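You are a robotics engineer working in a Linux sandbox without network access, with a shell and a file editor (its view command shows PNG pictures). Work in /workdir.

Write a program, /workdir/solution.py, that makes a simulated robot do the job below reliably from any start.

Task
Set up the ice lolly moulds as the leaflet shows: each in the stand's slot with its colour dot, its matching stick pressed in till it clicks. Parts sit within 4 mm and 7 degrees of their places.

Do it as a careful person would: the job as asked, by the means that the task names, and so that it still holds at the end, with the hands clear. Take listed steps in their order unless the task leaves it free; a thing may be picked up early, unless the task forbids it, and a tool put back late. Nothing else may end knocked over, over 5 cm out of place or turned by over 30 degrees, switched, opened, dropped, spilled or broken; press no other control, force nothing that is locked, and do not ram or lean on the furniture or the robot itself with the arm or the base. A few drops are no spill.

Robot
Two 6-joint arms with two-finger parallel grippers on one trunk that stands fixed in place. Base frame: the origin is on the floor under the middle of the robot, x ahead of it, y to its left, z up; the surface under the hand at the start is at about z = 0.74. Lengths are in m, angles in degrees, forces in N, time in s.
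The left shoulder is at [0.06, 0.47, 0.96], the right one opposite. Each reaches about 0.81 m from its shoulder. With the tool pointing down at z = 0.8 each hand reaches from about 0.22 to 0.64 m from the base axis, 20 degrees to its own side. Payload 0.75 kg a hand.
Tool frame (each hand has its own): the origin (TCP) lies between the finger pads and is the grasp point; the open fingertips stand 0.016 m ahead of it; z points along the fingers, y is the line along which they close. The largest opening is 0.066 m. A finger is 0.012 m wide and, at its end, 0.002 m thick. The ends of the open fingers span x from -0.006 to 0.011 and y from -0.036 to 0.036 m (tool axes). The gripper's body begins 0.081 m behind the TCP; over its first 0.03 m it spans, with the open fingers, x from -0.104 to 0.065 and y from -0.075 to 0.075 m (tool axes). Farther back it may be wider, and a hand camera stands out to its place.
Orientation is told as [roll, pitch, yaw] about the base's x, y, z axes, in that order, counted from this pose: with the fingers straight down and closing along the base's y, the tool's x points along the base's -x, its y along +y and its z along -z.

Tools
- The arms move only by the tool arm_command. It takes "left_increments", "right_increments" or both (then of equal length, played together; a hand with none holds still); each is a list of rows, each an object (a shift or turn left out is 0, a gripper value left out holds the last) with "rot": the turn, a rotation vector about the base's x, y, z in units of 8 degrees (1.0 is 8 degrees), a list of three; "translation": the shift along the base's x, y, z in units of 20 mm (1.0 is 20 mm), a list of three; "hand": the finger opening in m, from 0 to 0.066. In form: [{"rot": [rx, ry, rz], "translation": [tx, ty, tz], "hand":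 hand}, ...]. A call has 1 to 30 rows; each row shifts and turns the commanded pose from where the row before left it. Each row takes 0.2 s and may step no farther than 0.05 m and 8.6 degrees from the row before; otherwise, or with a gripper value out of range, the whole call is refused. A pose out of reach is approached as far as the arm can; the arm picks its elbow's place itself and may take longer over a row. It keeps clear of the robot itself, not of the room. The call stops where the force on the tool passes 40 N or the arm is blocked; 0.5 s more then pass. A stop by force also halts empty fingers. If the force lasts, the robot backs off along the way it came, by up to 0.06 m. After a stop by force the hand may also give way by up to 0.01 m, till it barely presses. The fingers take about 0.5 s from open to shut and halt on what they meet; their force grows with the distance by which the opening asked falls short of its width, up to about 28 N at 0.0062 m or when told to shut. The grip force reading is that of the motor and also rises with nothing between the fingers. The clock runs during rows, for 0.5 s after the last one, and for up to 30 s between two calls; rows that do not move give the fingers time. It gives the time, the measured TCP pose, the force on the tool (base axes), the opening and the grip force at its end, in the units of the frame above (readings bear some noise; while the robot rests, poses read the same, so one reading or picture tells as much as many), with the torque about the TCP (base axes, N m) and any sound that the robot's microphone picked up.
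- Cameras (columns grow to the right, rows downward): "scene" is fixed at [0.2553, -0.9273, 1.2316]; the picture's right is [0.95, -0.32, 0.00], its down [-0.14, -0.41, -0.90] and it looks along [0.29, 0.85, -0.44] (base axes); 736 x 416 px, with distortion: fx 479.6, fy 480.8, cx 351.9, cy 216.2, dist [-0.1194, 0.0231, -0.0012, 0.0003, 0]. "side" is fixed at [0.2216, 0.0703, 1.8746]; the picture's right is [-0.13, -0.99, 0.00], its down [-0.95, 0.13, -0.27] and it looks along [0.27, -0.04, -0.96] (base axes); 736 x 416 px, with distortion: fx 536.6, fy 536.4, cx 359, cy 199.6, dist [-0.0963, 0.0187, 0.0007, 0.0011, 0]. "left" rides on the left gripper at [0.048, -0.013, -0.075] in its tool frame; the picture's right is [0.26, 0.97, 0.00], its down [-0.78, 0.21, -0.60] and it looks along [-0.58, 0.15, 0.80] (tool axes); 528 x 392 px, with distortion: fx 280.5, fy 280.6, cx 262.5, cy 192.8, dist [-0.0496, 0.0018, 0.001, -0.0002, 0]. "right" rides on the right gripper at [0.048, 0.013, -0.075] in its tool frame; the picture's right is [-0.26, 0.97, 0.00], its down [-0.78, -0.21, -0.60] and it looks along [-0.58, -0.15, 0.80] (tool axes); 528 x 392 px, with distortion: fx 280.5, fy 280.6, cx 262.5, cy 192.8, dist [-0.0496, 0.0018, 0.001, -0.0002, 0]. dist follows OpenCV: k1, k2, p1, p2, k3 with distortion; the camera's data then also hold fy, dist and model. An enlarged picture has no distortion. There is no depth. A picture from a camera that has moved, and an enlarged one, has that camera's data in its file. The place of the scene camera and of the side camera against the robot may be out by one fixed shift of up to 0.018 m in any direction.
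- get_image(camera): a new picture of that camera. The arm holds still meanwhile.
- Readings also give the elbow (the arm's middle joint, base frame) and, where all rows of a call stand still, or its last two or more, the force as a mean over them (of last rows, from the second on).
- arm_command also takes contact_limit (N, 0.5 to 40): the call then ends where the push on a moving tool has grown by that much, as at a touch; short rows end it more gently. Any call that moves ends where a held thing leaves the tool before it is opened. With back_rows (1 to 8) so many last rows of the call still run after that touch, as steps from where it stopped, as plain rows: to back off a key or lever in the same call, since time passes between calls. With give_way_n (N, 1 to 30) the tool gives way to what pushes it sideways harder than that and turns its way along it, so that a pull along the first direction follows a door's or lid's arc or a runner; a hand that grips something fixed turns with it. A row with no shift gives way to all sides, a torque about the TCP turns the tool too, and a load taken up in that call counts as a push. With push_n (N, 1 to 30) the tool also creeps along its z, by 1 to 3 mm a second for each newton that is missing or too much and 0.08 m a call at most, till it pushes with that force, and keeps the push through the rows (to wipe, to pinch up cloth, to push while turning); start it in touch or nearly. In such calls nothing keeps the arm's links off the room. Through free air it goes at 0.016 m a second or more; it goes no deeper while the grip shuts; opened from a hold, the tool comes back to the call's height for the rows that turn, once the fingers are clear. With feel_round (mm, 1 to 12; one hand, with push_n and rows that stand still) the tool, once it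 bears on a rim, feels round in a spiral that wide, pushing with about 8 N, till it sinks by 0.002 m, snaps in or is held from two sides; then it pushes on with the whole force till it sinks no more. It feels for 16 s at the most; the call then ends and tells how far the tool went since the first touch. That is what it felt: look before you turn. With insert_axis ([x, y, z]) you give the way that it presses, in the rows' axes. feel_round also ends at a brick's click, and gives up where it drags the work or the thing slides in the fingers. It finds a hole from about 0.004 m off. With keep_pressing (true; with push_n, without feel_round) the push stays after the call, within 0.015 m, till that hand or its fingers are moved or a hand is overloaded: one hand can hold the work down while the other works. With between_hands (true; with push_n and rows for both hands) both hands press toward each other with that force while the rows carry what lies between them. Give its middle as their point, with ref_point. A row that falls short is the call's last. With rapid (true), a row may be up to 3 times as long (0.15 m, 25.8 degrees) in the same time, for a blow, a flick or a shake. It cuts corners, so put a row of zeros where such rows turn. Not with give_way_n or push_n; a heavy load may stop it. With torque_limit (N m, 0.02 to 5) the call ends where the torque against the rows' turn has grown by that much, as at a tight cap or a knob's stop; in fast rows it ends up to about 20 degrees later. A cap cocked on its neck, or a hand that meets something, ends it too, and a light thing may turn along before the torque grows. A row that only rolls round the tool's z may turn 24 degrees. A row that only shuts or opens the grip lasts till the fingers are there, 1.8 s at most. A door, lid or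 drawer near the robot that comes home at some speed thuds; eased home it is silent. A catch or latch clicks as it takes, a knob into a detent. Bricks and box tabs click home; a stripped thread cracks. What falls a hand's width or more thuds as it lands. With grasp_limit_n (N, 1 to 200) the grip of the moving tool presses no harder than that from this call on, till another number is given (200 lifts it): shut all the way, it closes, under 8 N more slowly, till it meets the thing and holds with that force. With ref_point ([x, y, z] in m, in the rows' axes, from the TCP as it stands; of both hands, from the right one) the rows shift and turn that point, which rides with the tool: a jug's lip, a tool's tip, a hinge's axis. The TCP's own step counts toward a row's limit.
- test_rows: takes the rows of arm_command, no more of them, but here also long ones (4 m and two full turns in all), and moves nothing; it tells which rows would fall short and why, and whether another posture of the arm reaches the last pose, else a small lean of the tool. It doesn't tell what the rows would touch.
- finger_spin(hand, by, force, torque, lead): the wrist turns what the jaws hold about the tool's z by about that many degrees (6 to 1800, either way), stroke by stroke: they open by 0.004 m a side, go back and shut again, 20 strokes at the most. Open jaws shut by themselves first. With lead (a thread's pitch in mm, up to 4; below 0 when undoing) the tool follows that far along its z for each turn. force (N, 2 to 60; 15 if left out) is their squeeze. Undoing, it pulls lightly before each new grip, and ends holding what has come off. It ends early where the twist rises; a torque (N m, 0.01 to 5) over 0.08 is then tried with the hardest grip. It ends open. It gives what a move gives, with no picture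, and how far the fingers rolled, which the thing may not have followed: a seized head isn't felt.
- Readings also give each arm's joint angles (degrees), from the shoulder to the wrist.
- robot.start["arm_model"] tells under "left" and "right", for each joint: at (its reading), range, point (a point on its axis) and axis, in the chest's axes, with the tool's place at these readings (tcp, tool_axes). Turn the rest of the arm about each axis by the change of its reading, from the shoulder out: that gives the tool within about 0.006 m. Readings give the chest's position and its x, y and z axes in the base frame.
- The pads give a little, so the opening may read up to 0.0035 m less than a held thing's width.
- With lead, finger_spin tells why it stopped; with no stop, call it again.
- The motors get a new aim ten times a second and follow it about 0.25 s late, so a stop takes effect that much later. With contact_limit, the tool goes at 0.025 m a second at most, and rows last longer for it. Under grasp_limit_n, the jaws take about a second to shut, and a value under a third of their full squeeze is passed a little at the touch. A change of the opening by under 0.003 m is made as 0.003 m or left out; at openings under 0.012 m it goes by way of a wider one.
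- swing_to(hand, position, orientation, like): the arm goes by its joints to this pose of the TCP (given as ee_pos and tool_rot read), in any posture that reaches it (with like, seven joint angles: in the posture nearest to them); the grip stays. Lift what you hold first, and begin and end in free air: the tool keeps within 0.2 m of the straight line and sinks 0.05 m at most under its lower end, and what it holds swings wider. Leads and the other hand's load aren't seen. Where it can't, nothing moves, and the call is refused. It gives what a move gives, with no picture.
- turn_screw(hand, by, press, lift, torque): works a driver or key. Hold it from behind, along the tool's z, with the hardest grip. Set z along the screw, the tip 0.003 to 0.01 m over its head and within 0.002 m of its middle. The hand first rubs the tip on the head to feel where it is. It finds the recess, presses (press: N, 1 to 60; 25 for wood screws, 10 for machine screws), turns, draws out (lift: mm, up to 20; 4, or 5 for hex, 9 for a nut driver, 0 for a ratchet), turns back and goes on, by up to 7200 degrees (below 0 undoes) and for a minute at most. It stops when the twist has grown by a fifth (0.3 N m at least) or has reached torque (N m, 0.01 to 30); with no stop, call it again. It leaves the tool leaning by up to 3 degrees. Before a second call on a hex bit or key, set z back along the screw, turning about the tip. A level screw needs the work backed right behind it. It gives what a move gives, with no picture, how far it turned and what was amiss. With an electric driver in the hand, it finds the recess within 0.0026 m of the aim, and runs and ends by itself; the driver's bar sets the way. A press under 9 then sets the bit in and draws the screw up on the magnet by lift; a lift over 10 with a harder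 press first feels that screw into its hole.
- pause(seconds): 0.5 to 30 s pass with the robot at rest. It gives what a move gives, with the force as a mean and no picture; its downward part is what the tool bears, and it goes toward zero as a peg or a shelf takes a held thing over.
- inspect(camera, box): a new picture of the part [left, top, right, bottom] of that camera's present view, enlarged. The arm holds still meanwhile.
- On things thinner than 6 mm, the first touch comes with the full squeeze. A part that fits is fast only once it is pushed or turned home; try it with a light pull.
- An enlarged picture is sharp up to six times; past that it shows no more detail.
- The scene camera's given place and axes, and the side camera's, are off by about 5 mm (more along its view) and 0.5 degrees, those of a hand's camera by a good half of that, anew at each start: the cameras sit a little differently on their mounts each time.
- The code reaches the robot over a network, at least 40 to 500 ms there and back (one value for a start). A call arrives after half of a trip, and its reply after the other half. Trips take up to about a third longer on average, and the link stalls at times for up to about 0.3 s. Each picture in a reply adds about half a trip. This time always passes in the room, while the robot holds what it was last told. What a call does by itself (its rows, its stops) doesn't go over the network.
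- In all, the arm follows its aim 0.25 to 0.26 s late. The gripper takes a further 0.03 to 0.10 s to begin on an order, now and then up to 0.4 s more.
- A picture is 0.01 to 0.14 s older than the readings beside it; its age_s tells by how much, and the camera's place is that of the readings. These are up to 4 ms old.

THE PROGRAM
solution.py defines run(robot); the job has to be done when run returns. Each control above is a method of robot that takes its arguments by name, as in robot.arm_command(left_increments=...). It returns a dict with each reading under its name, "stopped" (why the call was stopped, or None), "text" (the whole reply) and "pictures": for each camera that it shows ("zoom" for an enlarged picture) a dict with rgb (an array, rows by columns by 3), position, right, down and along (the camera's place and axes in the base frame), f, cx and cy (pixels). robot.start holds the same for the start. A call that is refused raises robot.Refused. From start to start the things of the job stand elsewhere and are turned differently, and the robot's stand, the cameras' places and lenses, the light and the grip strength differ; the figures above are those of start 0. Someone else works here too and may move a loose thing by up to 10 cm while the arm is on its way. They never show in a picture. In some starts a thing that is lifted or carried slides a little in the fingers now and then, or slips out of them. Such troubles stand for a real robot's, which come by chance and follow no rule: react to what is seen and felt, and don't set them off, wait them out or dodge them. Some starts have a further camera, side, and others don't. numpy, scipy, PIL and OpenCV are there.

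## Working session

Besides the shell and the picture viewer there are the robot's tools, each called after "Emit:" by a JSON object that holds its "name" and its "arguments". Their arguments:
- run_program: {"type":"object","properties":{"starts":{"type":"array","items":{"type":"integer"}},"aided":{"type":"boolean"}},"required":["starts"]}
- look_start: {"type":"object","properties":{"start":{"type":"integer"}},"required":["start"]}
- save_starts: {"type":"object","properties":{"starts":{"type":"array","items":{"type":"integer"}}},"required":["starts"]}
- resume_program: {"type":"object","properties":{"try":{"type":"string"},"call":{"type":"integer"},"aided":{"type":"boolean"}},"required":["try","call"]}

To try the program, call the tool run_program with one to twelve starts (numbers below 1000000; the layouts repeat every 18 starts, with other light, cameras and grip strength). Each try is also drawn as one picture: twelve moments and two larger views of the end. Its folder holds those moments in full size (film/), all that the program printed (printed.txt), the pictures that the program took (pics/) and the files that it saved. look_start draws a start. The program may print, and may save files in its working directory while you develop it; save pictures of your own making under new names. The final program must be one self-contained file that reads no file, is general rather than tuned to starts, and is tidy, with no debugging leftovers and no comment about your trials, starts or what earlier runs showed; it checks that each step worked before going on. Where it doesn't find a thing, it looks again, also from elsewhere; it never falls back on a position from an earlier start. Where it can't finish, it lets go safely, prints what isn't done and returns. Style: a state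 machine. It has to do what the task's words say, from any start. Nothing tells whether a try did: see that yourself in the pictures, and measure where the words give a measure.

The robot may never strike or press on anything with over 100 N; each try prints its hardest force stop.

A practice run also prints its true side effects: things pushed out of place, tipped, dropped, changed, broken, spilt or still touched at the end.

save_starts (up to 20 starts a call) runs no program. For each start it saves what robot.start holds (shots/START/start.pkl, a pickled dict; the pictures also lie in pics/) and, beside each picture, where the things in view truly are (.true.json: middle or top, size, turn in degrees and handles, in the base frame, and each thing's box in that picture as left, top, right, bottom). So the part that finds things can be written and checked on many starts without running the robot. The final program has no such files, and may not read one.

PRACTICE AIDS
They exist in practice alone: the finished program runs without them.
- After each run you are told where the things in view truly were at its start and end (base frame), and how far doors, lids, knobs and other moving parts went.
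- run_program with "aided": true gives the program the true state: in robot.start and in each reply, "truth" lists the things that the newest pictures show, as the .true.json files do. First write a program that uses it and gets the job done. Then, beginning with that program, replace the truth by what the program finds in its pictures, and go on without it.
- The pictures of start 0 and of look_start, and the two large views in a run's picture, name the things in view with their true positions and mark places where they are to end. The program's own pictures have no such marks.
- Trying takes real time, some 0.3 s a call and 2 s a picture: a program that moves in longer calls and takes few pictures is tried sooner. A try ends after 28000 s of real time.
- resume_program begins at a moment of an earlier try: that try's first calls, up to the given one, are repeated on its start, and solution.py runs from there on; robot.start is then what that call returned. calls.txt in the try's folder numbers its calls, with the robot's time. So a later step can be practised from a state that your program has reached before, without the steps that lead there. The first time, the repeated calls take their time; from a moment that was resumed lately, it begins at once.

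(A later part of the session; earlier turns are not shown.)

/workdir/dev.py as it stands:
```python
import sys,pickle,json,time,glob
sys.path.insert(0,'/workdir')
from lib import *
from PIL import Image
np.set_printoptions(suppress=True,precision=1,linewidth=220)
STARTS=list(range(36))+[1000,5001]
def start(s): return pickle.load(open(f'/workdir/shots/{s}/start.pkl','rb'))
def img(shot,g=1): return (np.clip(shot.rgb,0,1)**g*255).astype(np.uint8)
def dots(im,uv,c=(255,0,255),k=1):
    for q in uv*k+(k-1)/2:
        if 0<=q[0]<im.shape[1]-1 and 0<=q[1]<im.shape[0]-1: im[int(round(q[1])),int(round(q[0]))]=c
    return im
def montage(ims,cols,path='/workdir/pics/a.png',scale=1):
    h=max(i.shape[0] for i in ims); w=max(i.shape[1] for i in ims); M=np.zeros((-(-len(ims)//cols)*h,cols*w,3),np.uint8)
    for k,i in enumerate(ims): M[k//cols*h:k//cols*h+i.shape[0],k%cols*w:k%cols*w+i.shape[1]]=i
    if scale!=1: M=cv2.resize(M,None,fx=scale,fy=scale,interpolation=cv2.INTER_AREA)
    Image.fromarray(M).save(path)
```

```bash
cd /workdir; cat parts/60_world.py parts/65_finding.py
```

```text
# ---------------------------------------------------------------- what stands where, and what touches what

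def shut_hand(hand):
    """The shut gripper as balls (x, y, z, radius) in the tool frame, padded more the farther they are from the tips."""
    sections, balls = np.array(FINGER_SECTIONS)[::-1], []
    for z in (14.5, 8, 0, -9, -19, -29, -40, -50, -61):
        x_from, x_to, inner, outer = (np.interp(z, sections[:, 0], column) for column in sections.T[1:])
        radius = (outer - inner) / 2
        balls += [(x, side * (inner + radius), z, radius) for side in (1, -1)
                  for x in np.linspace(x_from + 0.8 * radius, x_to - 0.8 * radius, 3)]
    balls += [(x, y, -85, 14) for x in (-9, 9) for y in np.linspace(-64, 64, 7)]
    camera = -13 * SIDE[hand]
    balls += [(56, camera, -79, 17), (38, camera, -92, 14), (22, 0, -100, 16), (-5, 0, -110, 32), (-42, 0, -112, 28),
              (-86, -11, -115, 22), (-86, 11, -115, 22), (-72, 0, -125, 26), (0, 0, -150, 34), (0, 0, -200, 36)]
    balls = np.array(balls) * MM
    balls[:, 3] += 0.03 * np.linalg.norm(balls[:, :3] - PINCH, axis=1)
    return balls


SHUT_HANDS = {hand: shut_hand(hand) for hand in HANDS}
IN_FINGER = SHUT_HANDS["left"][:, 2] > -0.07


def hand_balls(hand, opening):
    balls = SHUT_HANDS[hand]
    return balls + np.multiply.outer(opening, np.outer(np.sign(balls[:, 1]) * IN_FINGER, [0, 0.5, 0, 0]))


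def part_balls(kind):
    if kind == "mould":
        balls = [(0, y, z, 13.5 + z / 19) for y in (-8, 8) for z in (-27, -9, 9, 27)]
    else:
        balls = [(0, y, z, 4.5) for y in (-6.5, 6.5) for z in (16, 25, 34, 42)]
        balls += [(0, y, z, 2.5) for y in (-3, 3) for z in (-12, -20, -28, -36, -44)]
        balls += [(*point[:2] / MM, 6, 2.5) for point in ring(15.5, 23.5, 0, 16)] + [(0, y, 2, 5) for y in (-13, 13)]
    return np.array(balls) * MM


def placed(T, balls):
    centres = apply(T, balls[..., :3])
    return np.concatenate([centres, np.broadcast_to(balls[..., 3:], centres.shape[:-1] + (1,))], -1)


def box(T, centre, half):
    """A box in the frame T, sizes in mm."""
    return T @ pose(p=np.array(centre) * MM), np.array(half) * MM


BENCH_TOP = box(np.eye(4), (0, 0, 700), (200, 800, 100))
BENCH = BENCH_TOP[0], BENCH_TOP[1] + 0.045


def part_boxes(kind, T):
    if kind == "mould":
        return [box(T, (0, 0, 18), (15, 23, 19.5)), box(T, (0, 0, -19), (13, 21, 18.5))]
    return [box(T, (0, 0, 27), (4.5, 11, 20)), box(T, (0, 0, 6.5), (17.5, 25.5, 1.5)),
            box(T, (0, 0, 1.5), (12, 20, 3.5)), box(T, (0, 0, -24), (2, 5.3, 23))]


def clearance(balls, boxes, floor=TABLE, enough=0.03):
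    """Least gap between each set of balls and the boxes or the floor, looked at up to enough."""
    flat = balls.reshape(-1, 4)
    gaps = np.minimum(flat[:, 2] - flat[:, 3] - floor, enough)
    low, high = (flat[:, :3] - flat[:, 3:] - enough).T.copy(), (flat[:, :3] + flat[:, 3:] + enough).T.copy()
    for T, half in boxes:
        spread = np.abs(T[:3, :3]) @ half
        near = np.flatnonzero(low[2] < T[2, 3] + spread[2])
        for axis in (1, 0):
            near = near[(low[axis, near] < T[axis, 3] + spread[axis]) & (high[axis, near] > T[axis, 3] - spread[axis])]
        out = np.abs((flat[near, :3] - T[:3, 3]) @ T[:3, :3]) - half
        distance = np.linalg.norm(np.maximum(out, 0), axis=1) + np.minimum(out.max(1), 0)
        gaps[near] = np.minimum(gaps[near], distance - flat[near, 3])
    return gaps.reshape(balls.shape[:-1]).min(-1)


def gap_between(A, B):
    """Least gap between two sets of balls (or stacks of them)."""
    distance = np.linalg.norm(A[..., :, None, :3] - B[..., None, :, :3], axis=-1)
    return (distance - A[..., :, None, 3] - B[..., None, :, 3]).min((-1, -2))


def link_balls(arm, q):
    elbow, wrist = links(arm.hand, q + arm.errors[:6])[:2]
    share = np.linspace(0.1, 1, 6)[:, None]
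    centres = wrist[..., None, :] * (1 - share) + elbow[..., None, :] * share
    return np.concatenate([centres, np.full(centres.shape[:-1] + (1,), 0.04)], -1)


def arm_balls(arm, q, opening=None):
    """Gripper, forearm and whatever the gripper holds, at joint angles q."""
    balls = hand_balls(arm.hand, arm.opening if opening is None else opening)
    if arm.held:
        balls = np.vstack([balls, placed(arm.in_hand, part_balls(arm.held.kind))])
    return np.concatenate([placed(arm.pose_at(q), balls), link_balls(arm, q)], -2)


def lowest(kind, T):
    return apply(T, np.vstack(SOLIDS[kind]))[..., 2].min(-1)


def resting(kind, R, place, floor=TABLE):
    """The pose of a part that is turned by R and rests on the floor."""
    T = pose(R, np.asarray(place) * [1, 1, 0])
    return shifted(T, (floor - lowest(kind, T))[..., None] * UP)


@dataclass(eq=False)
class Part:
    kind: str
    colour: str
    T: np.ndarray = None
    seated: bool = False
    setbacks: int = 0

    def __str__(self):
        return f"{self.colour} {self.kind}"


@dataclass
class World:
    parts: dict = field(default_factory=lambda: {(kind, colour): Part(kind, colour) for kind in SOLIDS for colour in HUES})
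    order: list = field(default_factory=list)
    stand: np.ndarray = None
    drainer: np.ndarray = None
    leaflet: np.ndarray = None
    heaps: list = field(default_factory=list)

    def goal(self, part):
        height = {"mould": 0, "stick": 0.0325}[part.kind]
        return self.stand @ pose(p=(SLOT_PLACES[self.order.index(part.colour)], 0, height))

    def stand_box(self):
        return box(self.stand, (0, 0, -22), STAND_SIZE / 2 / MM)

    def drainer_boxes(self):
        if self.drainer is None:
            return []
        return [box(self.drainer, (0, 0, -2), (80, 100, 2)), box(self.drainer, (0, 98, -31), (80, 2, 31)),
                box(self.drainer, (0, -98, -31), (80, 2, 31)), box(self.drainer, (0, 0, -62), (108, 108, 4))]

    def fixtures(self):
        boxes = [box(pose(p=shoulder(hand)), (0, 0, -100), (90, 90, 160)) for hand in HANDS]
        boxes += [BENCH] + self.drainer_boxes() + self.heaps
        if self.stand is not None:
            boxes.append(self.stand_box())
        if self.leaflet is not None:
            boxes.append(box(self.leaflet @ pose(about(1, 27)), (40, 0, 150), (44, 215, 155)))
        return boxes

    def boxes(self, *without):
        return self.fixtures() + [piece for part in self.parts.values() if part.T is not None and part not in without
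                                  for piece in part_boxes(part.kind, part.T)]


# ---------------------------------------------------------------- finding things

CELL = 0.002
GRID = np.stack(np.meshgrid(np.arange(0.16, 0.90, CELL), np.arange(-0.72, 0.76, CELL), indexing="ij"), -1)
DRAINER_TOP = TABLE + 0.062
DRAINER_HOLES = np.array([(x, y) for x in (-0.0475, 0.0475) for y in (-0.072, 0, 0.072)])


def overhead(shot, image, height):
    """The image as seen on the level grid at that height, and where it can be trusted."""
    points = np.dstack([GRID, np.full(GRID.shape[:2], height)])
    pixels, steep = shot.project(points), unit(shot.T[:3, 3] - points)[..., 2] > 0.55
    return sample(image.astype(np.float32), pixels), shot.shows(points) & steep & (
        sample(grown(shot.blind, 2).astype(np.float32), pixels) < 0.5)


def pooled(layers):
    """Mean of (values, trusted) layers; 0 where none is trusted."""
    return sum(values * trusted for values, trusted in layers) / np.maximum(sum(trusted for _, trusted in layers), 1)


def best_placing(score, points, weights, yaws, allowed):
    """The level pose at which the weighted points collect the most from the score grid: (sum, place, yaw)."""
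    score, best = score.astype(np.float32), (-np.inf, None, None)
    size = int(np.linalg.norm(points, axis=1).max() / CELL) + 2
    for yaw in yaws:
        kernel = np.zeros((2 * size + 1,) * 2, np.float32)
        cells = np.round(points @ about(2, yaw)[:2, :2].T / CELL).astype(int) + size
        np.add.at(kernel, tuple(cells.T), weights)
        sums = np.where(allowed, cv2.filter2D(score, -1, kernel, borderType=cv2.BORDER_CONSTANT), -np.inf)
        cell = np.unravel_index(sums.argmax(), sums.shape)
        best = max(best, (sums[cell], GRID[cell], yaw), key=lambda found: found[0])
    return best


def find_drainer(shots):
    """Pose of the drainer's top from its six holes."""
    radius = np.linalg.norm(np.mgrid[-7:8, -7:8], axis=0) * CELL
    hole, around = [(mask / mask.sum()).astype(np.float32) for mask in (radius < 0.0058, np.abs(radius - 0.011) < 0.0022)]
    layers = []
    for shot in shots:
        light, trusted = overhead(shot, np.log(shot.rgb.mean(2) + 0.03), DRAINER_TOP)
        grey = overhead(shot, shot.saturation < shot.wood_saturation - 0.17, DRAINER_TOP)[0] * trusted
        level = cv2.filter2D(light, -1, around)
        rough = np.sqrt(np.maximum(cv2.filter2D(light ** 2, -1, around) - level ** 2, 0))
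        contrast = level - cv2.filter2D(light, -1, hole)
        plain = cv2.filter2D(grey, -1, around)
        layers.append((np.clip(contrast - 3 * rough, 0, 1) ** 0.5 * (plain > 0.85), plain > 0.85))
    score, everywhere = pooled(layers), np.ones(GRID.shape[:2], bool)
    _, _, yaw = best_placing(cv2.dilate(score, np.ones((2, 2))), DRAINER_HOLES, 1, range(-90, 90, 3), everywhere)
    total, place, yaw = best_placing(score, DRAINER_HOLES, 1, np.arange(yaw - 3, yaw + 3.1, 0.5), everywhere)
    return pose(about(2, yaw), (*place, DRAINER_TOP)) if total > 1.2 else None


def find_leaflet(shots, stand):
    """Pose of the middle of the leaflet's foot: the long edge behind the stand where wood gives way to paper."""
    paper = pooled([overhead(shot, 1 - 2 * ramp(shot.saturation, shot.wood_saturation - 0.14, 0.1), TABLE)
                    for shot in shots])
    points = np.stack(np.meshgrid(np.arange(-0.012, 0.013, 0.004), np.arange(-0.24, 0.241, 0.004)), -1).reshape(-1, 2)
    points = points[np.abs(points[:, 0]) > 0.001]
    weights = np.where((points[:, 0] > 0) & (np.abs(points[:, 1]) < 0.21), 1, -1) / len(points)
    behind = (GRID[..., 0] > stand[0, 3] + 0.09) & (np.abs(GRID[..., 1] - stand[1, 3]) < 0.25)
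    total, place, yaw = best_placing(paper, points, weights, np.arange(-15, 16, 1.5), behind)
    return pose(about(2, yaw), (*place, TABLE)) if total > 0.4 else None


def find_heaps(shots):
    """Boxes round big coloured things such as folded clothes."""
    def vivid(shot):
        return (shot.saturation > shot.wood_saturation + 0.17) | (
            (np.abs(wrapped(shot.hue - 30)) > 30) & (shot.saturation > 0.35))

    mask = pooled([overhead(shot, vivid(shot), TABLE + 0.04) for shot in shots]) > 0.5
    mask = ~grown(~grown(mask, 2), 20)
    heaps = []
    for contour in cv2.findContours(grown(mask, 18).astype(np.uint8), cv2.RETR_EXTERNAL, cv2.CHAIN_APPROX_NONE)[0]:
        centre, size, yaw = cv2.minAreaRect((GRID[contour[:, 0, 1], contour[:, 0, 0]] / MM).astype(np.float32))
        heaps.append(box(pose(about(2, yaw), (*np.array(centre) * MM, TABLE)), (0, 0, 21), (*np.array(size) / 2 + 4, 21)))
    return heaps


def box_corners(T, half):
    return apply(T, np.array(list(itertools.product((-1, 1), repeat=3))) * half)


def cover_for(shot, world, colour):
    """Where a part of that colour could lie hidden: behind fingers, other parts, the stand or the drainer."""
    tops = world.drainer_boxes()[:3] + [box(world.stand, (0, 0, -2), (164, 42, 2))]
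    return hiding(shot, colour) | shot.silhouette([box_corners(*top) for top in tops])


def rest_prior(kind, T, loose=1):
    """How far a part at rest may be from this pose."""
    if kind == "mould":
        return belief((25, 25, 5), (1.5 * loose, 1.5 * loose, 25))
    return belief((25, 25, 6), (6 * loose, 8 * loose, 25), about(2, heading(T[:, 2])))


USUAL_TURNS = [(kind, about(2, yaw) @ R) for kind in RESTS for R in RESTS[kind].values()
               for yaw in range(0, 180 if abs(R[2, 2]) > 0.99 else 360, 15)]
ODD_TURNS = [(kind, about(2, yaw) @ about(1, tilt) @ about(2, roll)) for kind in RESTS for yaw in range(0, 360, 20)
             for tilt in (20, 45, 65, 90, 115, 140) for roll in range(0, 180, 45)]


def patches_of(shots, world, colour, each=2):
    """Patches of that colour that could be a loose part, the plainest few for each place: (shot, pixel)."""
    found = []
    for shot in shots:
        mask = grown(shot.tint(colour) > 0.5, 1)
        if world.leaflet is not None:
            page = box(world.leaflet @ pose(about(1, 27)), (0, 0, 150), (0, 210, 130))
            mask &= ~shot.silhouette([box_corners(*page)])
        count, _, stats, centres = cv2.connectedComponentsWithStats(mask.astype(np.uint8))
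        for pixels, centre in zip(stats[1:, 4], centres[1:]):
            place = shot.on_level(centre, TABLE + 0.025)
            area = pixels * (shot.local(place)[2] / shot.focal[0] / MM) ** 2
            if 200 < area < 40000 and pixels > 60 and 0.1 < place[0] < 0.88 and abs(place[1]) < 0.75:
                found.append((pixels * (0.3 + shot.shows(place, 40)), place, shot, centre))
    chosen = []
    for patch in sorted(found, key=lambda patch: -patch[0]):
        if sum(np.linalg.norm(patch[1] - other[1]) < 0.04 for other in chosen) < each:
            chosen.append(patch)
    return [patch[2:] for patch in chosen]


def floors_at(shot, pixel, world):
    """Heights of the surfaces on which a part seen at that pixel could lie."""
    floors = [TABLE + 0.003]
    for T, half in world.drainer_boxes()[:1] + world.heaps + [world.stand_box(), BENCH_TOP]:
        top = T[2, 3] + half[2]
        if (np.abs(apply(inverse(T), shot.on_level(pixel[None], top + 0.02)))[0, :2] < half[:2] + 0.01).all():
            floors.append(top)
    return floors


def guesses_at(shot, pixel, proof, floor, turns, count):
    """For each kind, the poses on that floor whose outlines best fit the colour round the pixel: (kind, pose)."""
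    per_metre = shot.focal[0] / shot.local(shot.on_level(pixel, floor + 0.025))[2]
    zoom, half, slack = min(1.0, 400 / per_metre), 30, 18
    warp = np.array([[zoom, 0, half + slack - zoom * pixel[0]], [0, zoom, half + slack - zoom * pixel[1]]])
    window = cv2.warpAffine(cv2.GaussianBlur(proof, (0, 0), 0.4 / zoom), warp, (2 * (half + slack) + 1,) * 2,
                            borderValue=-0.05)
    found = []
    for kind, R in turns:
        height = floor + (0.002 if kind == "stick" and R[2, 2] > 0.99 else -lowest(kind, pose(R)))
        T = pose(R, shot.on_level(pixel, height))
        shape = draw(np.zeros((2 * half + 1,) * 2, np.uint8),
                     [(shot.project(apply(T, solid)) - pixel) * zoom + half for solid in SOLIDS[kind]])
        _, total, _, at = cv2.minMaxLoc(cv2.matchTemplate(window, shape.astype(np.float32), cv2.TM_CCORR))
        found.append((total, kind, pose(R, shot.on_level(pixel + (np.array(at) - slack) / zoom, height))))
    chosen = {kind: [] for kind in RESTS}
    for total, kind, T in sorted(found, key=lambda guess: -guess[0]):
        if len(chosen[kind]) < count and total > 0 and all(mismatch(T, U)[1] > 30 for U in chosen[kind]):
            chosen[kind].append(T)
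    return [(kind, T) for kind in chosen for T in chosen[kind]]


def like(T, reference):
    """T, or T after a half turn about its own axis, whichever is nearer to the reference."""
    return min(T @ HALF_TURN, key=lambda option: apart(option, reference)[1])


def mismatch(T, reference):
    return apart(like(T, reference), reference)


@dataclass
class Sighting:
    kind: str
    T: np.ndarray
    gain: float = 0.0
    quality: float = 0.0


def weigh(views, colour, guess, loose):
    """Fit a resting part in every view (shot, cover) of it; pool the poses and see how much colour is explained."""
    slack, prior = np.diag([2.0] * 3 + [1.0] * 3) ** 2, rest_prior(guess.kind, guess.T, loose)
    information, pull, gain, quality = prior, np.zeros(6), 0.0, 0.0
    for shot, cover in views:
        fit = part_fit(shot, guess.kind, colour, guess.T, belief([4] * 3, [5] * 3) + prior, (6, 4, 3), cover)
        area = fit.area * (shot.local(guess.T[:3, 3])[2] / shot.focal[0] / MM) ** 2
        gain += (2 * fit.score - 1) * area
        if fit.score > 0.6:
            weight = fit.information @ np.linalg.inv(np.eye(6) + slack @ fit.information)
            information, pull = information + weight, pull + weight @ difference(fit.T, guess.T)
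            quality = max(quality, fit.score * min(area / 700, 1))
    return Sighting(guess.kind, nudged(guess.T, np.linalg.solve(information, pull)), gain / max(len(views), 1), quality)


def sightings(shots, world, colour, thorough=False):
    """The poses in which parts of that colour may be lying, judged by all the shots, the likeliest first."""
    covers = {shot: cover_for(shot, world, colour) for shot in shots}
    turns, count, loose = (USUAL_TURNS + ODD_TURNS, 6, 3) if thorough else (USUAL_TURNS, 3, 1)
    guesses = []
    for shot, pixel in patches_of(shots, world, colour):
        proof = evidence(shot, colour, covers[shot])
        for floor in floors_at(shot, pixel, world):
            for kind, T in guesses_at(shot, pixel, proof, floor, turns, count):
                fit = part_fit(shot, kind, colour, T, rest_prior(kind, T, loose), (8, 5, 3), covers[shot])
                if fit.score > 0.65 and all(kind != other.kind or np.greater(mismatch(fit.T, other.T), (8, 15)).any()
                                            for other in guesses):
                    guesses.append(Sighting(kind, fit.T))

    def views_of(T):
        showing = [shot for shot in shots if shot.shows(T[:3, 3], 0)]
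        return [(shot, covers[shot]) for shot in sorted(showing, key=lambda s: apart(s.T, T)[0])[:5]]

    for keep in (None, 8):
        guesses = sorted((weigh(views_of(guess.T), colour, guess, loose) for guess in guesses[:keep]),
                         key=lambda guess: -guess.gain * guess.quality ** 4)
        best = [guess for k, guess in enumerate(guesses) if guess.gain > 0 and guess.quality > 0.4 and sum(
            other.kind == guess.kind and apart(other.T, guess.T)[0] < 40 for other in guesses[:k]) < 2]
        guesses = best
    return guesses


def find_pair(shots, world, colour):
    """The mould and the stick of that colour that together explain the most: {kind: pose}."""
    found = [guess for guess in sightings(shots, world, colour) if guess.quality > 0.65]
    pairs = [pair for pair in itertools.combinations(found, 2)
             if pair[0].kind != pair[1].kind and apart(pair[0].T, pair[1].T)[0] > 30]
    best = max(pairs, key=lambda pair: sum(guess.gain * guess.quality ** 4 for guess in pair), default=found[:1])
    return {guess.kind: guess.T for guess in best}


def stand_in(shot):
    """The order of the dots and the pose of the stand, if the shot shows the whole row."""
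    row = dot_row(shot)
    if len(row) < 6:
        return None
    places = np.array([place for _, place in row])
    R = about(2, heading(places[-1] - places[0]))
    return [colour for colour, _ in row], pose(R, places.mean(0) - R[:, 1] * DOT_OFFSET)
```

```bash
cd /workdir; cat parts/70_planner.py parts/75_travel.py parts/80_scout.py
```

```text
# ---------------------------------------------------------------- grasps and plans

STANDOFF = 0.05
MOVE_COST = 8.0
PLAY = 0.014
# Name, height along the part, how far the pinch may lie off that height, width, thickness (mm) and cost.
FEATURES = {"mould": (("top", 23, 7, 46, 30.5, 0), ("middle", 0, 12, 44, 28, 0.5)),
            "stick": (("handle", 27, 8, 22, 9, 0), ("blade", -29, 11, 10.5, 4, 0), ("flange", 6.5, 0, 51.6, 35.6, 2))}


@dataclass
class Grasp:
    """Where the tool is in the part's frame and what it pinches; one grasp or a stack of them."""
    T: np.ndarray
    feature: np.ndarray
    width: np.ndarray
    cost: np.ndarray

    def __getitem__(self, which):
        return Grasp(self.T[which], self.feature[which], self.width[which], self.cost[which])

    def opening(self, play=PLAY):
        return np.minimum(self.width + play, WIDE_OPEN)

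    def fits(self, kind, gap):
        return clearance(placed(self.T, hand_balls("left", self.opening(0.008))), part_boxes(kind, np.eye(4)), -1) > gap


def grasp_grid(kind, slides, azimuths, skews, leans):
    """Pinches of each feature, slid along it, turned about it, skewed against it and leaning from its axis."""
    feature, slide, azimuth, skew, lean, roll = np.meshgrid(range(len(FEATURES[kind])), slides, azimuths, skews, leans,
                                                            (0, 180), indexing="ij")
    name, height, slack, long, short, cost = (np.array(column)[feature] for column in zip(*FEATURES[kind]))
    R = about(2, azimuth) @ about(0, skew) @ aim(0, lean, roll)
    across = np.abs(R[..., 1])
    width = ((short * across[..., 0]) ** 1.25 + (long * across[..., 1]) ** 1.25) ** 0.8 + 12 * across[..., 2]
    cost = cost + np.abs(slide) + np.abs(wrapped(4 * azimuth)) / 50 + np.abs(skew) / 5
    grasps = Grasp(pose(R, ((height + slide * slack) * MM)[..., None] * UP - R @ PINCH), name, width * MM, cost)
    return grasps[(width < 57) & ((slack > 0) | (slide == 0))]


@dataclass
class Reach:
    """A tool pose at which an arm takes or leaves a part, and the direction from which it comes there."""
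    cost: float
    arm: Arm
    grasp: Grasp
    T: np.ndarray
    away: np.ndarray
    opening: float

    def off(self, distance=STANDOFF):
        return shifted(self.T, distance * self.away)


def backed(T, distance=STANDOFF):
    return shifted(T, -distance * T[..., :3, 2])


def lean_of(T):
    return np.arccos(np.clip(-T[..., 2, 2], -1, 1)) / DEG


def strain(q):
    """Cost of a posture: it grows near the ends of the joints' travel and is infinite beyond them."""
    low, high = np.array([-100, -60, 20, -155, 8, -171]), np.array([130, 66, 150, 155, 121, 171])
    room = np.minimum(q - low, high - q) / [20, 8, 16, 40, 16, 18]
    cost = 3 * np.square(np.maximum(1 - room, 0)).sum(-1) + 0.4 * np.square(q[..., 5] / 180)
    return np.where((room > 0).all(-1), cost, np.inf)


def crowding(gap, least=0.001):
    return np.where(gap > least, 6 * np.square(np.maximum(1 - gap / 0.010, 0)), np.inf)


def hold_costs(arm, tools, openings, boxes, floor=TABLE, least=0.001, away=None):
    """Cost of having the open fingers at each tool pose and of coming and going there."""
    shape, tools = tools.shape[:-2], tools.reshape(-1, 4, 4)
    openings = np.broadcast_to(openings, shape).ravel()
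    away = -tools[:, :3, 2] if away is None else np.broadcast_to(away, (len(tools), 3))
    costs = np.where(lean_of(tools) < 76, np.square(lean_of(tools) / 60), np.inf)
    for shift in (0 * away, STANDOFF * away, 0 * away + 0.03 * UP):
        able = np.isfinite(costs)
        costs[able] += strain(arm.joints(shifted(tools[able], shift[able]))) / 2
    gaps = np.full(len(costs), np.inf)
    for distance in (0, 0.02, STANDOFF):
        able = np.isfinite(costs) & (gaps > least)
        there = placed(shifted(tools[able], distance * away[able]), hand_balls(arm.hand, openings[able]))
        gaps[able] = np.minimum(gaps[able], clearance(there, boxes, floor - 0.004, 0.01))
    return (costs + crowding(gaps, least)).reshape(shape)


def tools_for(poses, grasps):
    """Tool poses [pose, half turn of the part, grasp]."""
    return poses[:, None, None] @ HALF_TURN[:, None] @ grasps.T


def best_of(costs):
    return np.unravel_index(np.argmin(costs), costs.shape)


class Planner:
    """Chooses grasps, and the stops on the table or in the air that lead from them to a part's place."""

    def __init__(self, world, arms):
        self.world, self.arms = world, arms
        self.square, self.skewed, self.nearest = {}, {}, {}
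        for kind in SOLIDS:
            square = grasp_grid(kind, [0], (0, 90), [0], range(0, 171, 10))
            square = square[square.fits(kind, 0.0025)]
            skewed = grasp_grid(kind, (0, -1, 1), np.arange(0, 180, 7.5), range(-30, 31, 10), range(0, 171, 5))
            turns = (HALF_TURN[:, None] @ square.T)[..., :3, :3].reshape(2, -1, 9).astype(np.float32)
            likeness = (turns @ skewed.T[:, :3, :3].reshape(-1, 9).T.astype(np.float32)).max(0)
            self.nearest[kind] = np.where(square.feature[:, None] == skewed.feature, likeness, -9).argmax(0)
            self.square[kind], self.skewed[kind] = square, skewed
        sticks = self.square["stick"]
        self.takes = sticks[(sticks.feature == "handle") & (lean_of(sticks.T) < 46)]
        turns = about(2, np.arange(0, 360, 30))[:, None, None] @ about(1, np.arange(15, 180, 25))[:, None] @ about(
            2, np.arange(0, 180, 30))
        places = np.array(list(itertools.product((0.31, 0.37), (-0.08, 0, 0.08), (0.87, 0.93))))
        self.meetings = pose(turns.reshape(-1, 1, 3, 3), places).reshape(-1, 4, 4)
        self.taking = {hand: self.air_costs(arm, self.takes) for hand, arm in arms.items()}
        self.passing = {hand: np.array([self.pass_costs(arm, sticks[[k]]).min((0, 1, 2))
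                                        for k in np.flatnonzero(sticks.feature == "blade")])
                        for hand, arm in arms.items()}

    def air_costs(self, arm, grasps):
        """Costs [meeting, half turn, grasp] of holding a stick at the meeting poses."""
        tools = tools_for(self.meetings, grasps)
        costs = np.where(lean_of(tools) < 100, 10 * (tools[..., 2, 3] - 0.83), np.inf)
        for way in (tools, backed(tools, 0.08)):
            able = np.isfinite(costs)
            costs[able] += strain(arm.joints(way[able])) / 2
            able = np.isfinite(costs)
            body = placed(way[able], SHUT_HANDS[arm.hand][~IN_FINGER])
            costs[able] += crowding(clearance(body, [BENCH], TABLE + 0.02) / 2)
        return costs

    def pass_costs(self, giver, grasp):
        """Costs [meeting, giver's half turn, taker's half turn, take] of handing a stick to the other arm."""
        taker = OTHER[giver.hand]
        giving = placed(HALF_TURN[:, None] @ grasp.T, hand_balls(giver.hand, grasp.opening()))
        near = crowding(gap_between(giving, placed(self.takes.T, hand_balls(taker, self.takes.opening()))) / 2.5)
        return self.air_costs(giver, grasp)[..., None] + self.taking[taker][:, None] + near[[[0, 1], [1, 0]]]

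    def lay_costs(self, arm, part, poses, grasps, play=PLAY):
        """Costs [pose, half turn, grasp] of taking or leaving the part at these poses."""
        return hold_costs(arm, tools_for(poses, grasps), grasps.opening(play), self.world.boxes(part)) + grasps.cost / 2

    def seat_costs(self, arm, part, grasps):
        """Costs [half turn, grasp] of putting the part in its place."""
        costs = self.lay_costs(arm, part, self.world.goal(part)[None], grasps, 0.007)[0]
        if part.kind == "stick":
            leans = lean_of(grasps.T)
            costs += np.where((grasps.feature == "handle") & (leans < 56), np.square(leans / 25), np.inf)
        return costs

    def finish_costs(self, arm, part):
        """For each square grasp, the cost of finishing the part without setting it down."""
        grasps = self.square[part.kind]
        costs = self.seat_costs(arm, part, grasps).min(0)
        if part.kind == "stick":
            onward = self.seat_costs(self.arms[OTHER[arm.hand]], part, self.takes).min(0)
            costs[grasps.feature == "blade"] = (self.passing[arm.hand] + onward).min(1)
        return costs

    def stops(self, part):
        """Poses at which the part could be set down on the free table in front."""
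        places = np.array(list(itertools.product((0.27, 0.32, 0.37), np.linspace(-0.28, 0.28, 9), [0])))
        turns = [about(2, np.arange(0, 360, 30)) @ RESTS[part.kind]["flat"]]
        if part.kind == "mould":
            turns.append(about(2, np.arange(0, 180, 15)))
        poses = resting(part.kind, np.vstack(turns)[:, None], places).reshape(-1, 4, 4)
        return poses[clearance(placed(poses, part_balls(part.kind)), self.world.boxes(part), 0) > 0.02]

    def outlook(self, part):
        """Costs still to come: per hand and square grasp while the part is held, and per stop on the table."""
        stops = self.stops(part)
        finish = {hand: self.finish_costs(arm, part) for hand, arm in self.arms.items()}
        there = {hand: self.lay_costs(arm, part, stops, self.square[part.kind]).min(1)
                 for hand, arm in self.arms.items()}
        holding = finish
        for _ in range(4):
            lying = MOVE_COST + np.minimum(*[(there[hand] + holding[hand]).min(1) for hand in HANDS])
            holding = {hand: np.minimum(finish[hand], (there[hand] + lying[:, None]).min(0, initial=np.inf))
                       for hand in HANDS}
        return holding, stops, lying

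    def pick(self, part, holding, boxes, extra=lambda arm, tools: 0):
        """The best way to pick the part up, or None. Grasps are looked at in the order of their promise."""
        grasps, floor, best = self.skewed[part.kind], min(lowest(part.kind, part.T), TABLE + 0.008), None
        for hand, arm in self.arms.items():
            promise = grasps.cost + np.minimum(holding[hand], 5 * MOVE_COST)[self.nearest[part.kind]]
            for batch in np.array_split(np.argsort(promise), len(promise) // 1500):
                if best and promise[batch[0]] >= best.cost:
                    break
                some = grasps[batch]
                tools = tools_for(part.T[None], some)[0]
                for away, play, surcharge in ((None, PLAY, 0), (UP, PLAY, 1), (None, 0.008, 2)):
                    costs = hold_costs(arm, tools, some.opening(play), boxes, floor, -0.006, away)
                    able = np.isfinite(costs).any(0)
                    costs[:, able] += np.where(some[able].fits(part.kind, 0.0005), 0, np.inf)
                    costs += promise[batch] + surcharge + extra(arm, tools)
                    turn, k = best_of(costs)
                    if costs[turn, k] < (best.cost if best else np.inf):
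                        T = tools[turn, k]
                        best = Reach(costs[turn, k], arm, some[k], T, -T[:3, 2] if away is None else away,
                                     some[k].opening(play))
        return best


# ---------------------------------------------------------------- getting about

class Setback(Exception):
    """A step did not work; the state machine tries it anew."""


def home_of(arm):
    return arm.joints(pose(aim(-20 * SIDE[arm.hand], 20), (0.33, 0.40 * SIDE[arm.hand], 1.05)))


def joint_leg(arm, start, end):
    """Joint angles on the straight way between two postures, about one row apart."""
    tools = arm.pose_at(np.linspace(start, end, 9))
    steps = np.array([apart(A, B) for A, B in zip(tools, tools[1:])]).max(0) * 8
    count = int(max(steps[0] / 40, steps[1] / 7.5, np.abs(end - start).max() / 9)) + 1
    return np.linspace(start, end, count + 1)[1:]


def sight_line(arm, R):
    """The direction in which the hand's camera sees past its fingertips when the tool is turned by R."""
    return R @ arm.mount[:3, :3] @ unit(np.array([0, -0.4, 1]))


class Navigator:
    """Finds and follows ways through free air."""

    def __init__(self, world, arms):
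        self.world, self.arms = world, arms

    def gaps(self, arm, q, opening=None):
        """Gap between the arm at joint angles q and everything else, the other arm included."""
        balls, other = arm_balls(arm, q, opening), self.arms[OTHER[arm.hand]]
        gaps = clearance(balls, self.world.boxes(arm.held, other.held), TABLE, 0.04)
        near = np.linalg.norm(arm.pose_at(q)[..., :3, 3] - other.T[:3, 3], axis=-1) < 0.55
        if near.any():
            gaps[near] = np.minimum(gaps[near], gap_between(balls[near][..., ::2, :], arm_balls(other, other.q)[::2]))
        return gaps

    def exits(self, arm, q):
        """Postures through which the arm might leave this one."""
        T = arm.pose_at(q)
        inward = unit((shoulder(arm.hand) - T[:3, 3]) * [1, 1, 0])
        poses = [shifted(T, 0.05 * UP), shifted(backed(T, 0.06), 0.02 * UP), shifted(T, 0.12 * UP + 0.02 * inward),
                 shifted(backed(T, 0.07), 0.09 * UP), shifted(T, 0.2 * UP + 0.08 * inward)]
        options = arm.joints(np.array(poses))
        return [q] + [option for option in options if np.isfinite(strain(option)) and np.abs(option - q).max() < 70]

    def route(self, arm, goal):
        ends = self.gaps(arm, np.array([arm.q, goal]))
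        places = arm.pose_at(np.array([arm.q, goal]))[:, :3, 3]
        spare = {}

        def room(start, end):
            key = (start.tobytes(), end.tobytes())
            if key not in spare:
                q = np.linspace(start, end, 2 * len(joint_leg(arm, start, end)) + 3)
                away = np.linalg.norm(arm.pose_at(q)[:, None, :3, 3] - places, axis=-1)
                wanted = np.minimum((ends - 0.003 + 0.15 * away).min(1), 0.025)
                spare[key] = (self.gaps(arm, q) - wanted).min()
            return spare[key]

        ways = [[arm.q, out, *via, into, goal] for via in ([], [home_of(arm)])
                for out in self.exits(arm, arm.q) for into in self.exits(arm, goal)]
        ways = [[(a, b) for a, b in zip(way, way[1:]) if a is not b] for way in ways]
        ways.sort(key=lambda way: sum(np.abs(b - a).max() + 5 for a, b in way))
        for tolerance in (0, 0.012):
            for way in ways:
                if all(room(a, b) > -tolerance for a, b in way):
                    return [joint_leg(arm, a, b) for a, b in way]
        raise Setback(f"the {arm.hand} arm finds no free way")

    def travel(self, arm, goal, **options):
        """Go to a posture or a tool pose."""
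        goal = arm.joints(goal) if goal.ndim == 2 else goal
        if np.isnan(goal).any():
            raise Setback(f"the {arm.hand} arm cannot reach there")
        arm.follow(self.route(arm, goal), **options)

    def park(self, arm):
        if np.abs(arm.q - home_of(arm)).max() > 6:
            self.travel(arm, home_of(arm))

    def viewpoints(self, arm, target, distances, rolls=range(-135, 136, 45), leans=range(0, 61, 15)):
        """Postures from which the hand's camera has the target above its fingertips, and their costs."""
        toward = heading(target - shoulder(arm.hand))
        R = np.array([aim(toward + swing, lean, roll) for swing in (-50, -25, 0, 25, 50) for lean in leans
                      for roll in rolls])
        eyes = target - np.array(distances)[:, None, None] * sight_line(arm, R)
        q = arm.joints(pose(R, eyes - R @ arm.mount[:3, 3])).reshape(-1, 6)
        costs = strain(q) + np.abs(q - arm.q).max(-1) / 120 + 0.5 * np.repeat(np.arange(len(distances)), len(R))
        able = np.isfinite(costs)
        q, eyes, costs = q[able], eyes.reshape(-1, 3)[able], costs[able]
        return q, eyes, costs + np.where(self.gaps(arm, q) > 0.03, 0, np.inf)


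# ---------------------------------------------------------------- looking about

# Tool poses of the left arm (x, y, azimuth, lean, roll) from which its camera covers its half of the table.
SWEEP = ((0.32, 0.35, -45, 45, -135), (0.56, 0.45, 0, 30, -135), (0.62, 0.35, 0, 30, -135),
         (0.56, 0.25, -20, 45, -135), (0.52, 0.08, -45, 45, -135), (0.38, 0.15, -45, 30, -135),
         (0.32, 0.05, -45, 30, -135))
# Views of the stand by the left arm: place along it, azimuth, lean, roll and distance.
STAND_VIEWS = ((0.04, -10, 30, -90, 0.27), (0.06, -15, 25, 0, 0.25), (0.06, -30, 30, 30, 0.28))
SLOT_MIDDLES = np.c_[SLOT_PLACES, np.zeros((6, 2))]


class Scout:
    """Keeps the picture of the world true, with the hands' cameras."""

    def __init__(self, world, arms, navigator):
        self.world, self.arms, self.navigator = world, arms, navigator
        self.calibration = None

    def view(self, arm, goal):
        self.navigator.travel(arm, goal, opening=None if arm.held else WIDE_OPEN)
        return arm.look()

    def sweep(self, arm):
        side = SIDE[arm.hand]
        return [self.view(arm, pose(aim(azimuth * side, lean, roll * side), (x, y * side, 1.1)))
                for x, y, azimuth, lean, roll in SWEEP]

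    def stand_views(self, arm, middle):
        side, shots = SIDE[arm.hand], []
        for along, azimuth, lean, roll, distance in STAND_VIEWS:
            R = aim(azimuth * side, lean, roll * side)
            eye = middle + [0, along * side, 0] - distance * sight_line(arm, R)
            T = pose(R, np.maximum(eye - R @ arm.mount[:3, 3], [-1, -1, 0.91]))
            if np.isfinite(strain(arm.joints(T))):
                shots.append(self.view(arm, T))
        return shots

    def survey(self):
        """Look over the whole table, find the stand and calibrate the arms on it. Gives the pictures."""
        shots = []
        for arm in self.arms.values():
            self.navigator.park(self.arms[OTHER[arm.hand]])
            shots += self.sweep(arm)
            arm.balance(shots[-len(SWEEP):])
            places = [place for shot in shots for _, place in dot_row(shot)]
            if places:
                shots += self.stand_views(arm, np.mean(places, 0) * [1, 1, 1] - [DOT_OFFSET, 0, 0])
        found = next(filter(None, map(stand_in, shots[::-1])), None)
        if found is None:
            raise Setback("the stand is not to be seen")
        self.world.order, stand = found
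        self.calibration = Calibration(self.arms.values(), stand)
        for prior, wide in ((belief([25] * 3, [3] * 3), True), (belief([4] * 3, [1] * 3), False)):
            self.calibration.views = []
            self.calibrate(shots, prior, wide)
        return shots

    def calibrate(self, shots, prior=belief([4] * 3, [1] * 3), wide=False):
        """Add the shots that show the stand to the calibration. Tells how many did."""
        stand, count = self.calibration.stands[-1], 0
        for shot in shots:
            if shot.shows(apply(stand, SLOT_MIDDLES)).sum() >= 2:
                fit = stand_fit(shot, self.world.order, stand, prior, wide)
                if fit.support >= 70:
                    self.calibration.add(shot, fit)
                    count += 1
        self.calibration.solve()
        self.world.stand = self.calibration.stands[-1]
        for shot in shots:
            shot.T = shot.arm.camera_at(shot.q)
        return count

    def take_stock(self, shots):
        world = self.world
        world.drainer, world.heaps = find_drainer(shots), find_heaps(shots)
        world.leaflet = find_leaflet(shots, world.stand)
        for colour in HUES:
            for kind, T in find_pair(shots, world, colour).items():
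                world.parts[kind, colour].T = T

    def sighted(self, shot, part, prior=belief((6, 6, 3), (4, 4, 8))):
        """Correct the pose of a lying part from one picture, if it is about where it was thought to be."""
        fit = part_fit(shot, part.kind, part.colour, part.T, prior, blind=cover_for(shot, self.world, part.colour))
        print("   sighted", part, difference(fit.T, part.T), round(fit.score, 2), fit.support, fit.area)
        if fit.score < 0.7 or fit.support < 15:
            return False
        part.T = fit.T
        return True

    def sighted_in_hand(self, shot, arm, prior):
        """Correct the pose of a part in the fingers; the prior is given in the tool's axes."""
        part, T = arm.held, arm.T @ arm.in_hand
        fit = part_fit(shot, part.kind, part.colour, T, belief(*prior, arm.T[:3, :3]), (20, 14, 10, 7, 5, 3))
        print("   in hand", part, difference(inverse(arm.T) @ fit.T, arm.in_hand), round(fit.score, 2), fit.support, fit.area)
        if fit.score < 0.7 or fit.support < 15:
            return False
        arm.in_hand = inverse(arm.T) @ fit.T
        return True
```

```bash
cd /workdir; cat exp8.py; cat t13.py t14.py all13.sh
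```

```text
def tr(R,name):
    for n,k,r in LOG[::-1]:
        for t in r.get('truth',[]):
            if t['name']==name: return np.array(t['centre'])*1e3,t['tilt'],t['yaw']
def rep(tag,arm):
    r=arm.reply; print('  ',tag,'F',r[arm.hand+'_contact_force'],'open',r[arm.hand+'_opening'],r[arm.hand+'_finger_force'],[l for l in extra(r) if l.strip()][:3],flush=True)
def do_pick(part,P,nav,scout,world,force):
    holding,stops,lying=P.outlook(part)
    for k in range(3):
        r=P.pick(part,holding,world.boxes(part),lambda arm,tools: 0)
        arm=r.arm
        if k and np.less(apart(arm.T,r.off()),(25,20)).all(): break
        nav.park(nav.arms[OTHER[arm.hand]]); nav.travel(arm,r.off(),opening=r.opening)
        scout.sighted(arm.look(),part)
    print('pick',part,arm.hand,r.grasp.feature,round(r.cost,1),(part.T[:3,3]*1e3),tr(0,f'{part.colour} lolly {part.kind}'))
    arm.glide(r.off(.035),r.T,opening=r.opening); print('   err',difference(arm.T,r.T)); arm.settle(r.T); print('   err',difference(arm.T,r.T))
    arm.grip(0,force); rep('grip',arm)
    arm.held=part; arm.in_hand=inverse(arm.T)@part.T; arm.feature=r.grasp.feature
    arm.glide(shifted(arm.T,.05*UP)); rep('lift',arm)
    scout.sighted_in_hand(arm.look(),arm,((4,3,4),(5,8,5)))
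    print('   ',(arm.T@arm.in_hand)[:3,3]*1e3,tr(0,f'{part.colour} lolly {part.kind}'))
    return arm
def held_grasp(arm): return Grasp(inverse(arm.in_hand)[None],np.array([arm.feature]),np.array([arm.opening+.002]),np.zeros(1))
def do_hover(arm,P,nav,scout,world):
    part=arm.held; g=held_grasp(arm); c=P.seat_costs(arm,part,g); turn=c[:,0].argmin(); print('seat cost',c.ravel())
    tool=lambda: world.goal(part)@HALF_TURN[turn]@inverse(arm.in_hand)
    nav.travel(arm,shifted(tool(),.095*UP-np.array([.03,0,0])))
    sh=arm.look(); before=tool(); n=scout.calibrate([sh]); scout.sighted_in_hand(sh,arm,((3,1,3),(2,5,2))); print('   stand views',n,difference(tool(),before))
    return tool()
def run(robot):
    R=Rec(robot); arms={h:Arm(R,h) for h in HANDS}; world=World(); nav=Navigator(world,arms); scout=Scout(world,arms,nav)
    try:
        shots=scout.survey(); scout.take_stock(shots); P=Planner(world,arms); print('stand',world.stand[:3,3]*1e3,tr(0,'lolly stand'))
        for c in ('red',):
            part=world.parts['mould',c]; arm=do_pick(part,P,nav,scout,world,14)
            T=do_hover(arm,P,nav,scout,world)
            arm.glide(shifted(T,.052*UP)); arm.settle(shifted(T,.052*UP)); arm.look()
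            arm.glide(shifted(T,.002*UP),contact_limit=22); rep('down',arm); print('   err',difference(arm.T,T))
            arm.grip(arm.opening+.012); part.T=world.goal(part); part.seated=True; arm.held=None
            arm.glide(backed(arm.T,.05)); scout.sighted(arm.look(),part); print('   seated',part.T[:3,3]*1e3,tr(0,f'{c} lolly mould'))
        part=world.parts['stick','red']; arm=do_pick(part,P,nav,scout,world,20)
        taker=arms[OTHER[arm.hand]]; g=held_grasp(arm)
        c=P.pass_costs(arm,g)+P.seat_costs(taker,part,P.takes).min(0); m,a,b,k=best_of(c); print('pass',c.min(),P.meetings[m][:3,3],lean_of(P.takes.T[k]))
        nav.park(taker); nav.travel(arm,P.meetings[m]@HALF_TURN[a]@g.T[0])
        take=lambda: arm.T@arm.in_hand@HALF_TURN[a^b]@P.takes.T[k]
        nav.travel(taker,backed(take(),.08),opening=.03); rep('taker far',taker); print('   err',difference(taker.T,backed(take(),.08)))
        scout.sighted_in_hand(taker.look(),arm,((5,5,5),(6,6,6)))
        taker.glide(backed(take(),.035)); scout.sighted_in_hand(taker.look(),arm,((3,3,3),(3,3,3)))
        taker.glide(take(),opening=.024); taker.settle(take()); rep('taker in',taker); print('   err',difference(taker.T,take()))
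        taker.grip(0); rep('taker grip',taker); arm.take(taker.reply); taker.held=part; taker.in_hand=inverse(taker.T)@arm.T@arm.in_hand; taker.feature='handle'
        arm.grip(.026); arm.held=None; arm.glide(backed(arm.T,.06)); taker.take(arm.reply); rep('giver off',taker)
        scout.sighted_in_hand(arm.look(),taker,((3,3,3),(3,5,3))); scout.sighted_in_hand(taker.look(),taker,((3,1,3),(2,4,2)))
        nav.park(arm); arm=taker
        T=do_hover(arm,P,nav,scout,world)
        arm.glide(shifted(T,.06*UP)); arm.glide(shifted(T,.014*UP)); arm.settle(shifted(T,.014*UP)); arm.look(); print('   ',(arm.T@arm.in_hand)[:3,3]*1e3,tr(0,'red lolly stick'),'calls',len(LOG))
        for k in range(16):
            arm.play([{'translation':[0,0,-.15]},{},{}]); rep(f'press {k} {difference(arm.T,T)}',arm)
            if 'click' in arm.reply['text'].lower(): break
        arm.look(); print(tr(0,'red lolly stick'),tr(0,'red lolly mould'))
        arm.glide(T); arm.grip(.022); arm.held=None; arm.glide(backed(arm.T,.05)); arm.look(); print(tr(0,'red lolly stick'),tr(0,'red lolly mould'))
    finally: dump()
from dev import *
class Fake:
    def __init__(s,r): s.start=r
def load(path):
    log=pickle.load(open(path,'rb')); R=Fake(log[0][2]); arms={h:Arm(R,h) for h in HANDS}; shots=[]; truth={}
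    for n,k,r in log:
        for t in r.get('truth',[]): truth[t['name']]=t
        if 'left_ee_pos' in r:
            for a in arms.values(): a.take(r)
        for h in HANDS:
            if h in r.get('pictures',{}): shots.append(arms[h].look(r['pictures'][h]))
    for a in arms.values(): a.balance([s for s in shots if s.arm is a][1:8]); [s.develop(a.gains) for s in [s for s in shots if s.arm is a][8:]]
    return arms,shots[2:],truth
def survey(arms,shots):
    w=World(); w.order,w.stand=next(f for f in map(stand_in,shots[::-1]) if f)
    cal=Calibration(arms.values(),w.stand)
    for prior,wide in ((belief([25]*3,[3]*3),True),(belief([4]*3,[1]*3),False)):
        cal.views=[]
        for sh in shots:
            if sh.shows(apply(w.stand,np.c_[SLOT_PLACES,np.zeros((6,2))])).sum()>=2:
                f=stand_fit(sh,w.order,w.stand,prior,wide)
                if f.support>=70: cal.add(sh,f)
        cal.solve(); w.stand=cal.stands[-1]
        for sh in shots: sh.T=sh.arm.camera_at(sh.q)
    return w,cal
if __name__=='__main__':
  for path in sorted(glob.glob('runs/01[123]_start*/log.pkl')):
    S=int(path.split('start')[1].split('/')[0])
    if len(sys.argv)>1 and str(S) not in sys.argv[1:]: continue
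    t0=time.time(); arms,shots,truth=load(path); w,cal=survey(arms,shots); t1=time.time()
    w.drainer=find_drainer(shots); w.leaflet=find_leaflet(shots,w.stand); w.heaps=find_heaps(shots); t2=time.time()
    def err(T,name,yaw0=0):
        if T is None: return None
        t=truth.get(name); return t and np.r_[(T[:2,3]-t['centre'][:2])/MM,wrapped(2*(heading(T[:,0])-t['yaw']+yaw0))/2]
    st=truth['lolly stand']; G=pose(about(2,st['yaw']+180),np.array(st['centre'])+[0,0,.022])@inverse(w.stand); g=lambda T: None if T is None else G@T
    out=[]
    for c in HUES:
        f=find_pair(shots,w,c)
        for kind in SOLIDS:
            t=truth[f'{c} lolly {kind}']
            if kind not in f: out.append(f'MISSING {c} {kind}'); continue
            w.parts[kind,c].T=f[kind]; T=G@f[kind]; e=(T[:3,3]-t['centre'])/MM; dt=np.arccos(T[2,2])/DEG-t['tilt']; dy=wrapped(2*(heading(T[:,0])-t['yaw']))/2
            if np.linalg.norm(e)>9 or abs(dt)>7 or abs(dy)>18: out.append(f"{c[0]}{kind[0]} {np.linalg.norm(e):.0f}/{dt:.0f}/{dy:.0f}")
    print(S,len(cal.views),'drainer',err(g(w.drainer),'grey drainer',90),w.leaflet is not None,' | '.join(out),f'  t {time.time()-t2:.0f}',flush=True)
    pickle.dump((w,{h:a.errors for h,a in arms.items()}),open(f'worlds/{S%18}.pkl','wb'))
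from dev import *
from t13 import Fake
def setup(L):
    w,err=pickle.load(open(f'worlds/{L}.pkl','rb')); R=Fake(start(L)); arms={h:Arm(R,h) for h in HANDS}
    for h in HANDS: arms[h].errors=err[h]
    return w,arms
if __name__=='__main__':
  for L in map(int,sys.argv[1:]):
    w,arms=setup(L); t0=time.time(); P=Planner(w,arms)
    print('layout',L,{k:(len(v.cost),len(P.skewed[k].cost)) for k,v in P.square.items()},f'{time.time()-t0:.1f}s')
    for kind in SOLIDS:
        for c in w.order:
            part=w.parts[kind,c]
            if part.T is None: print(part,'missing'); continue
            t0=time.time(); holding,stops,lying=P.outlook(part); t1=time.time(); r=P.pick(part,holding,w.boxes(part))
            s=f'L{L} {str(part):13} {(part.T[:3,3]*1e3).round()[:2]} tilt {np.arccos(part.T[2,2])/DEG:.0f} az {heading(part.T[:,2]):.0f} '
            if r:
                g=r.grasp; gap=clearance(placed(r.T,hand_balls(r.arm.hand,r.opening)),w.boxes(part),0)
                s+=f'cost {r.cost:.1f} {r.arm.hand} {g.feature} w{g.width/MM:.0f} gc {g.cost:.1f} lean {lean_of(g.T):.0f} wl {lean_of(r.T):.0f} gap {gap/MM:.0f} q3 {r.arm.joints(r.T)[2]:.0f}'+(' UP' if r.away is UP else '')
            else: s+='NO PICK'
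            print('  ',s,f'{t1-t0:.1f} {time.time()-t1:.1f}s'); part.T=w.goal(part); part.seated=True
export OMP_NUM_THREADS=1; python t13.py 18 19 20 21 22 23 24 25 26 > o1.txt 2>&1 & python t13.py 27 28 29 30 31 32 33 34 35 > o2.txt 2>&1; wait; cat o1.txt o2.txt
```

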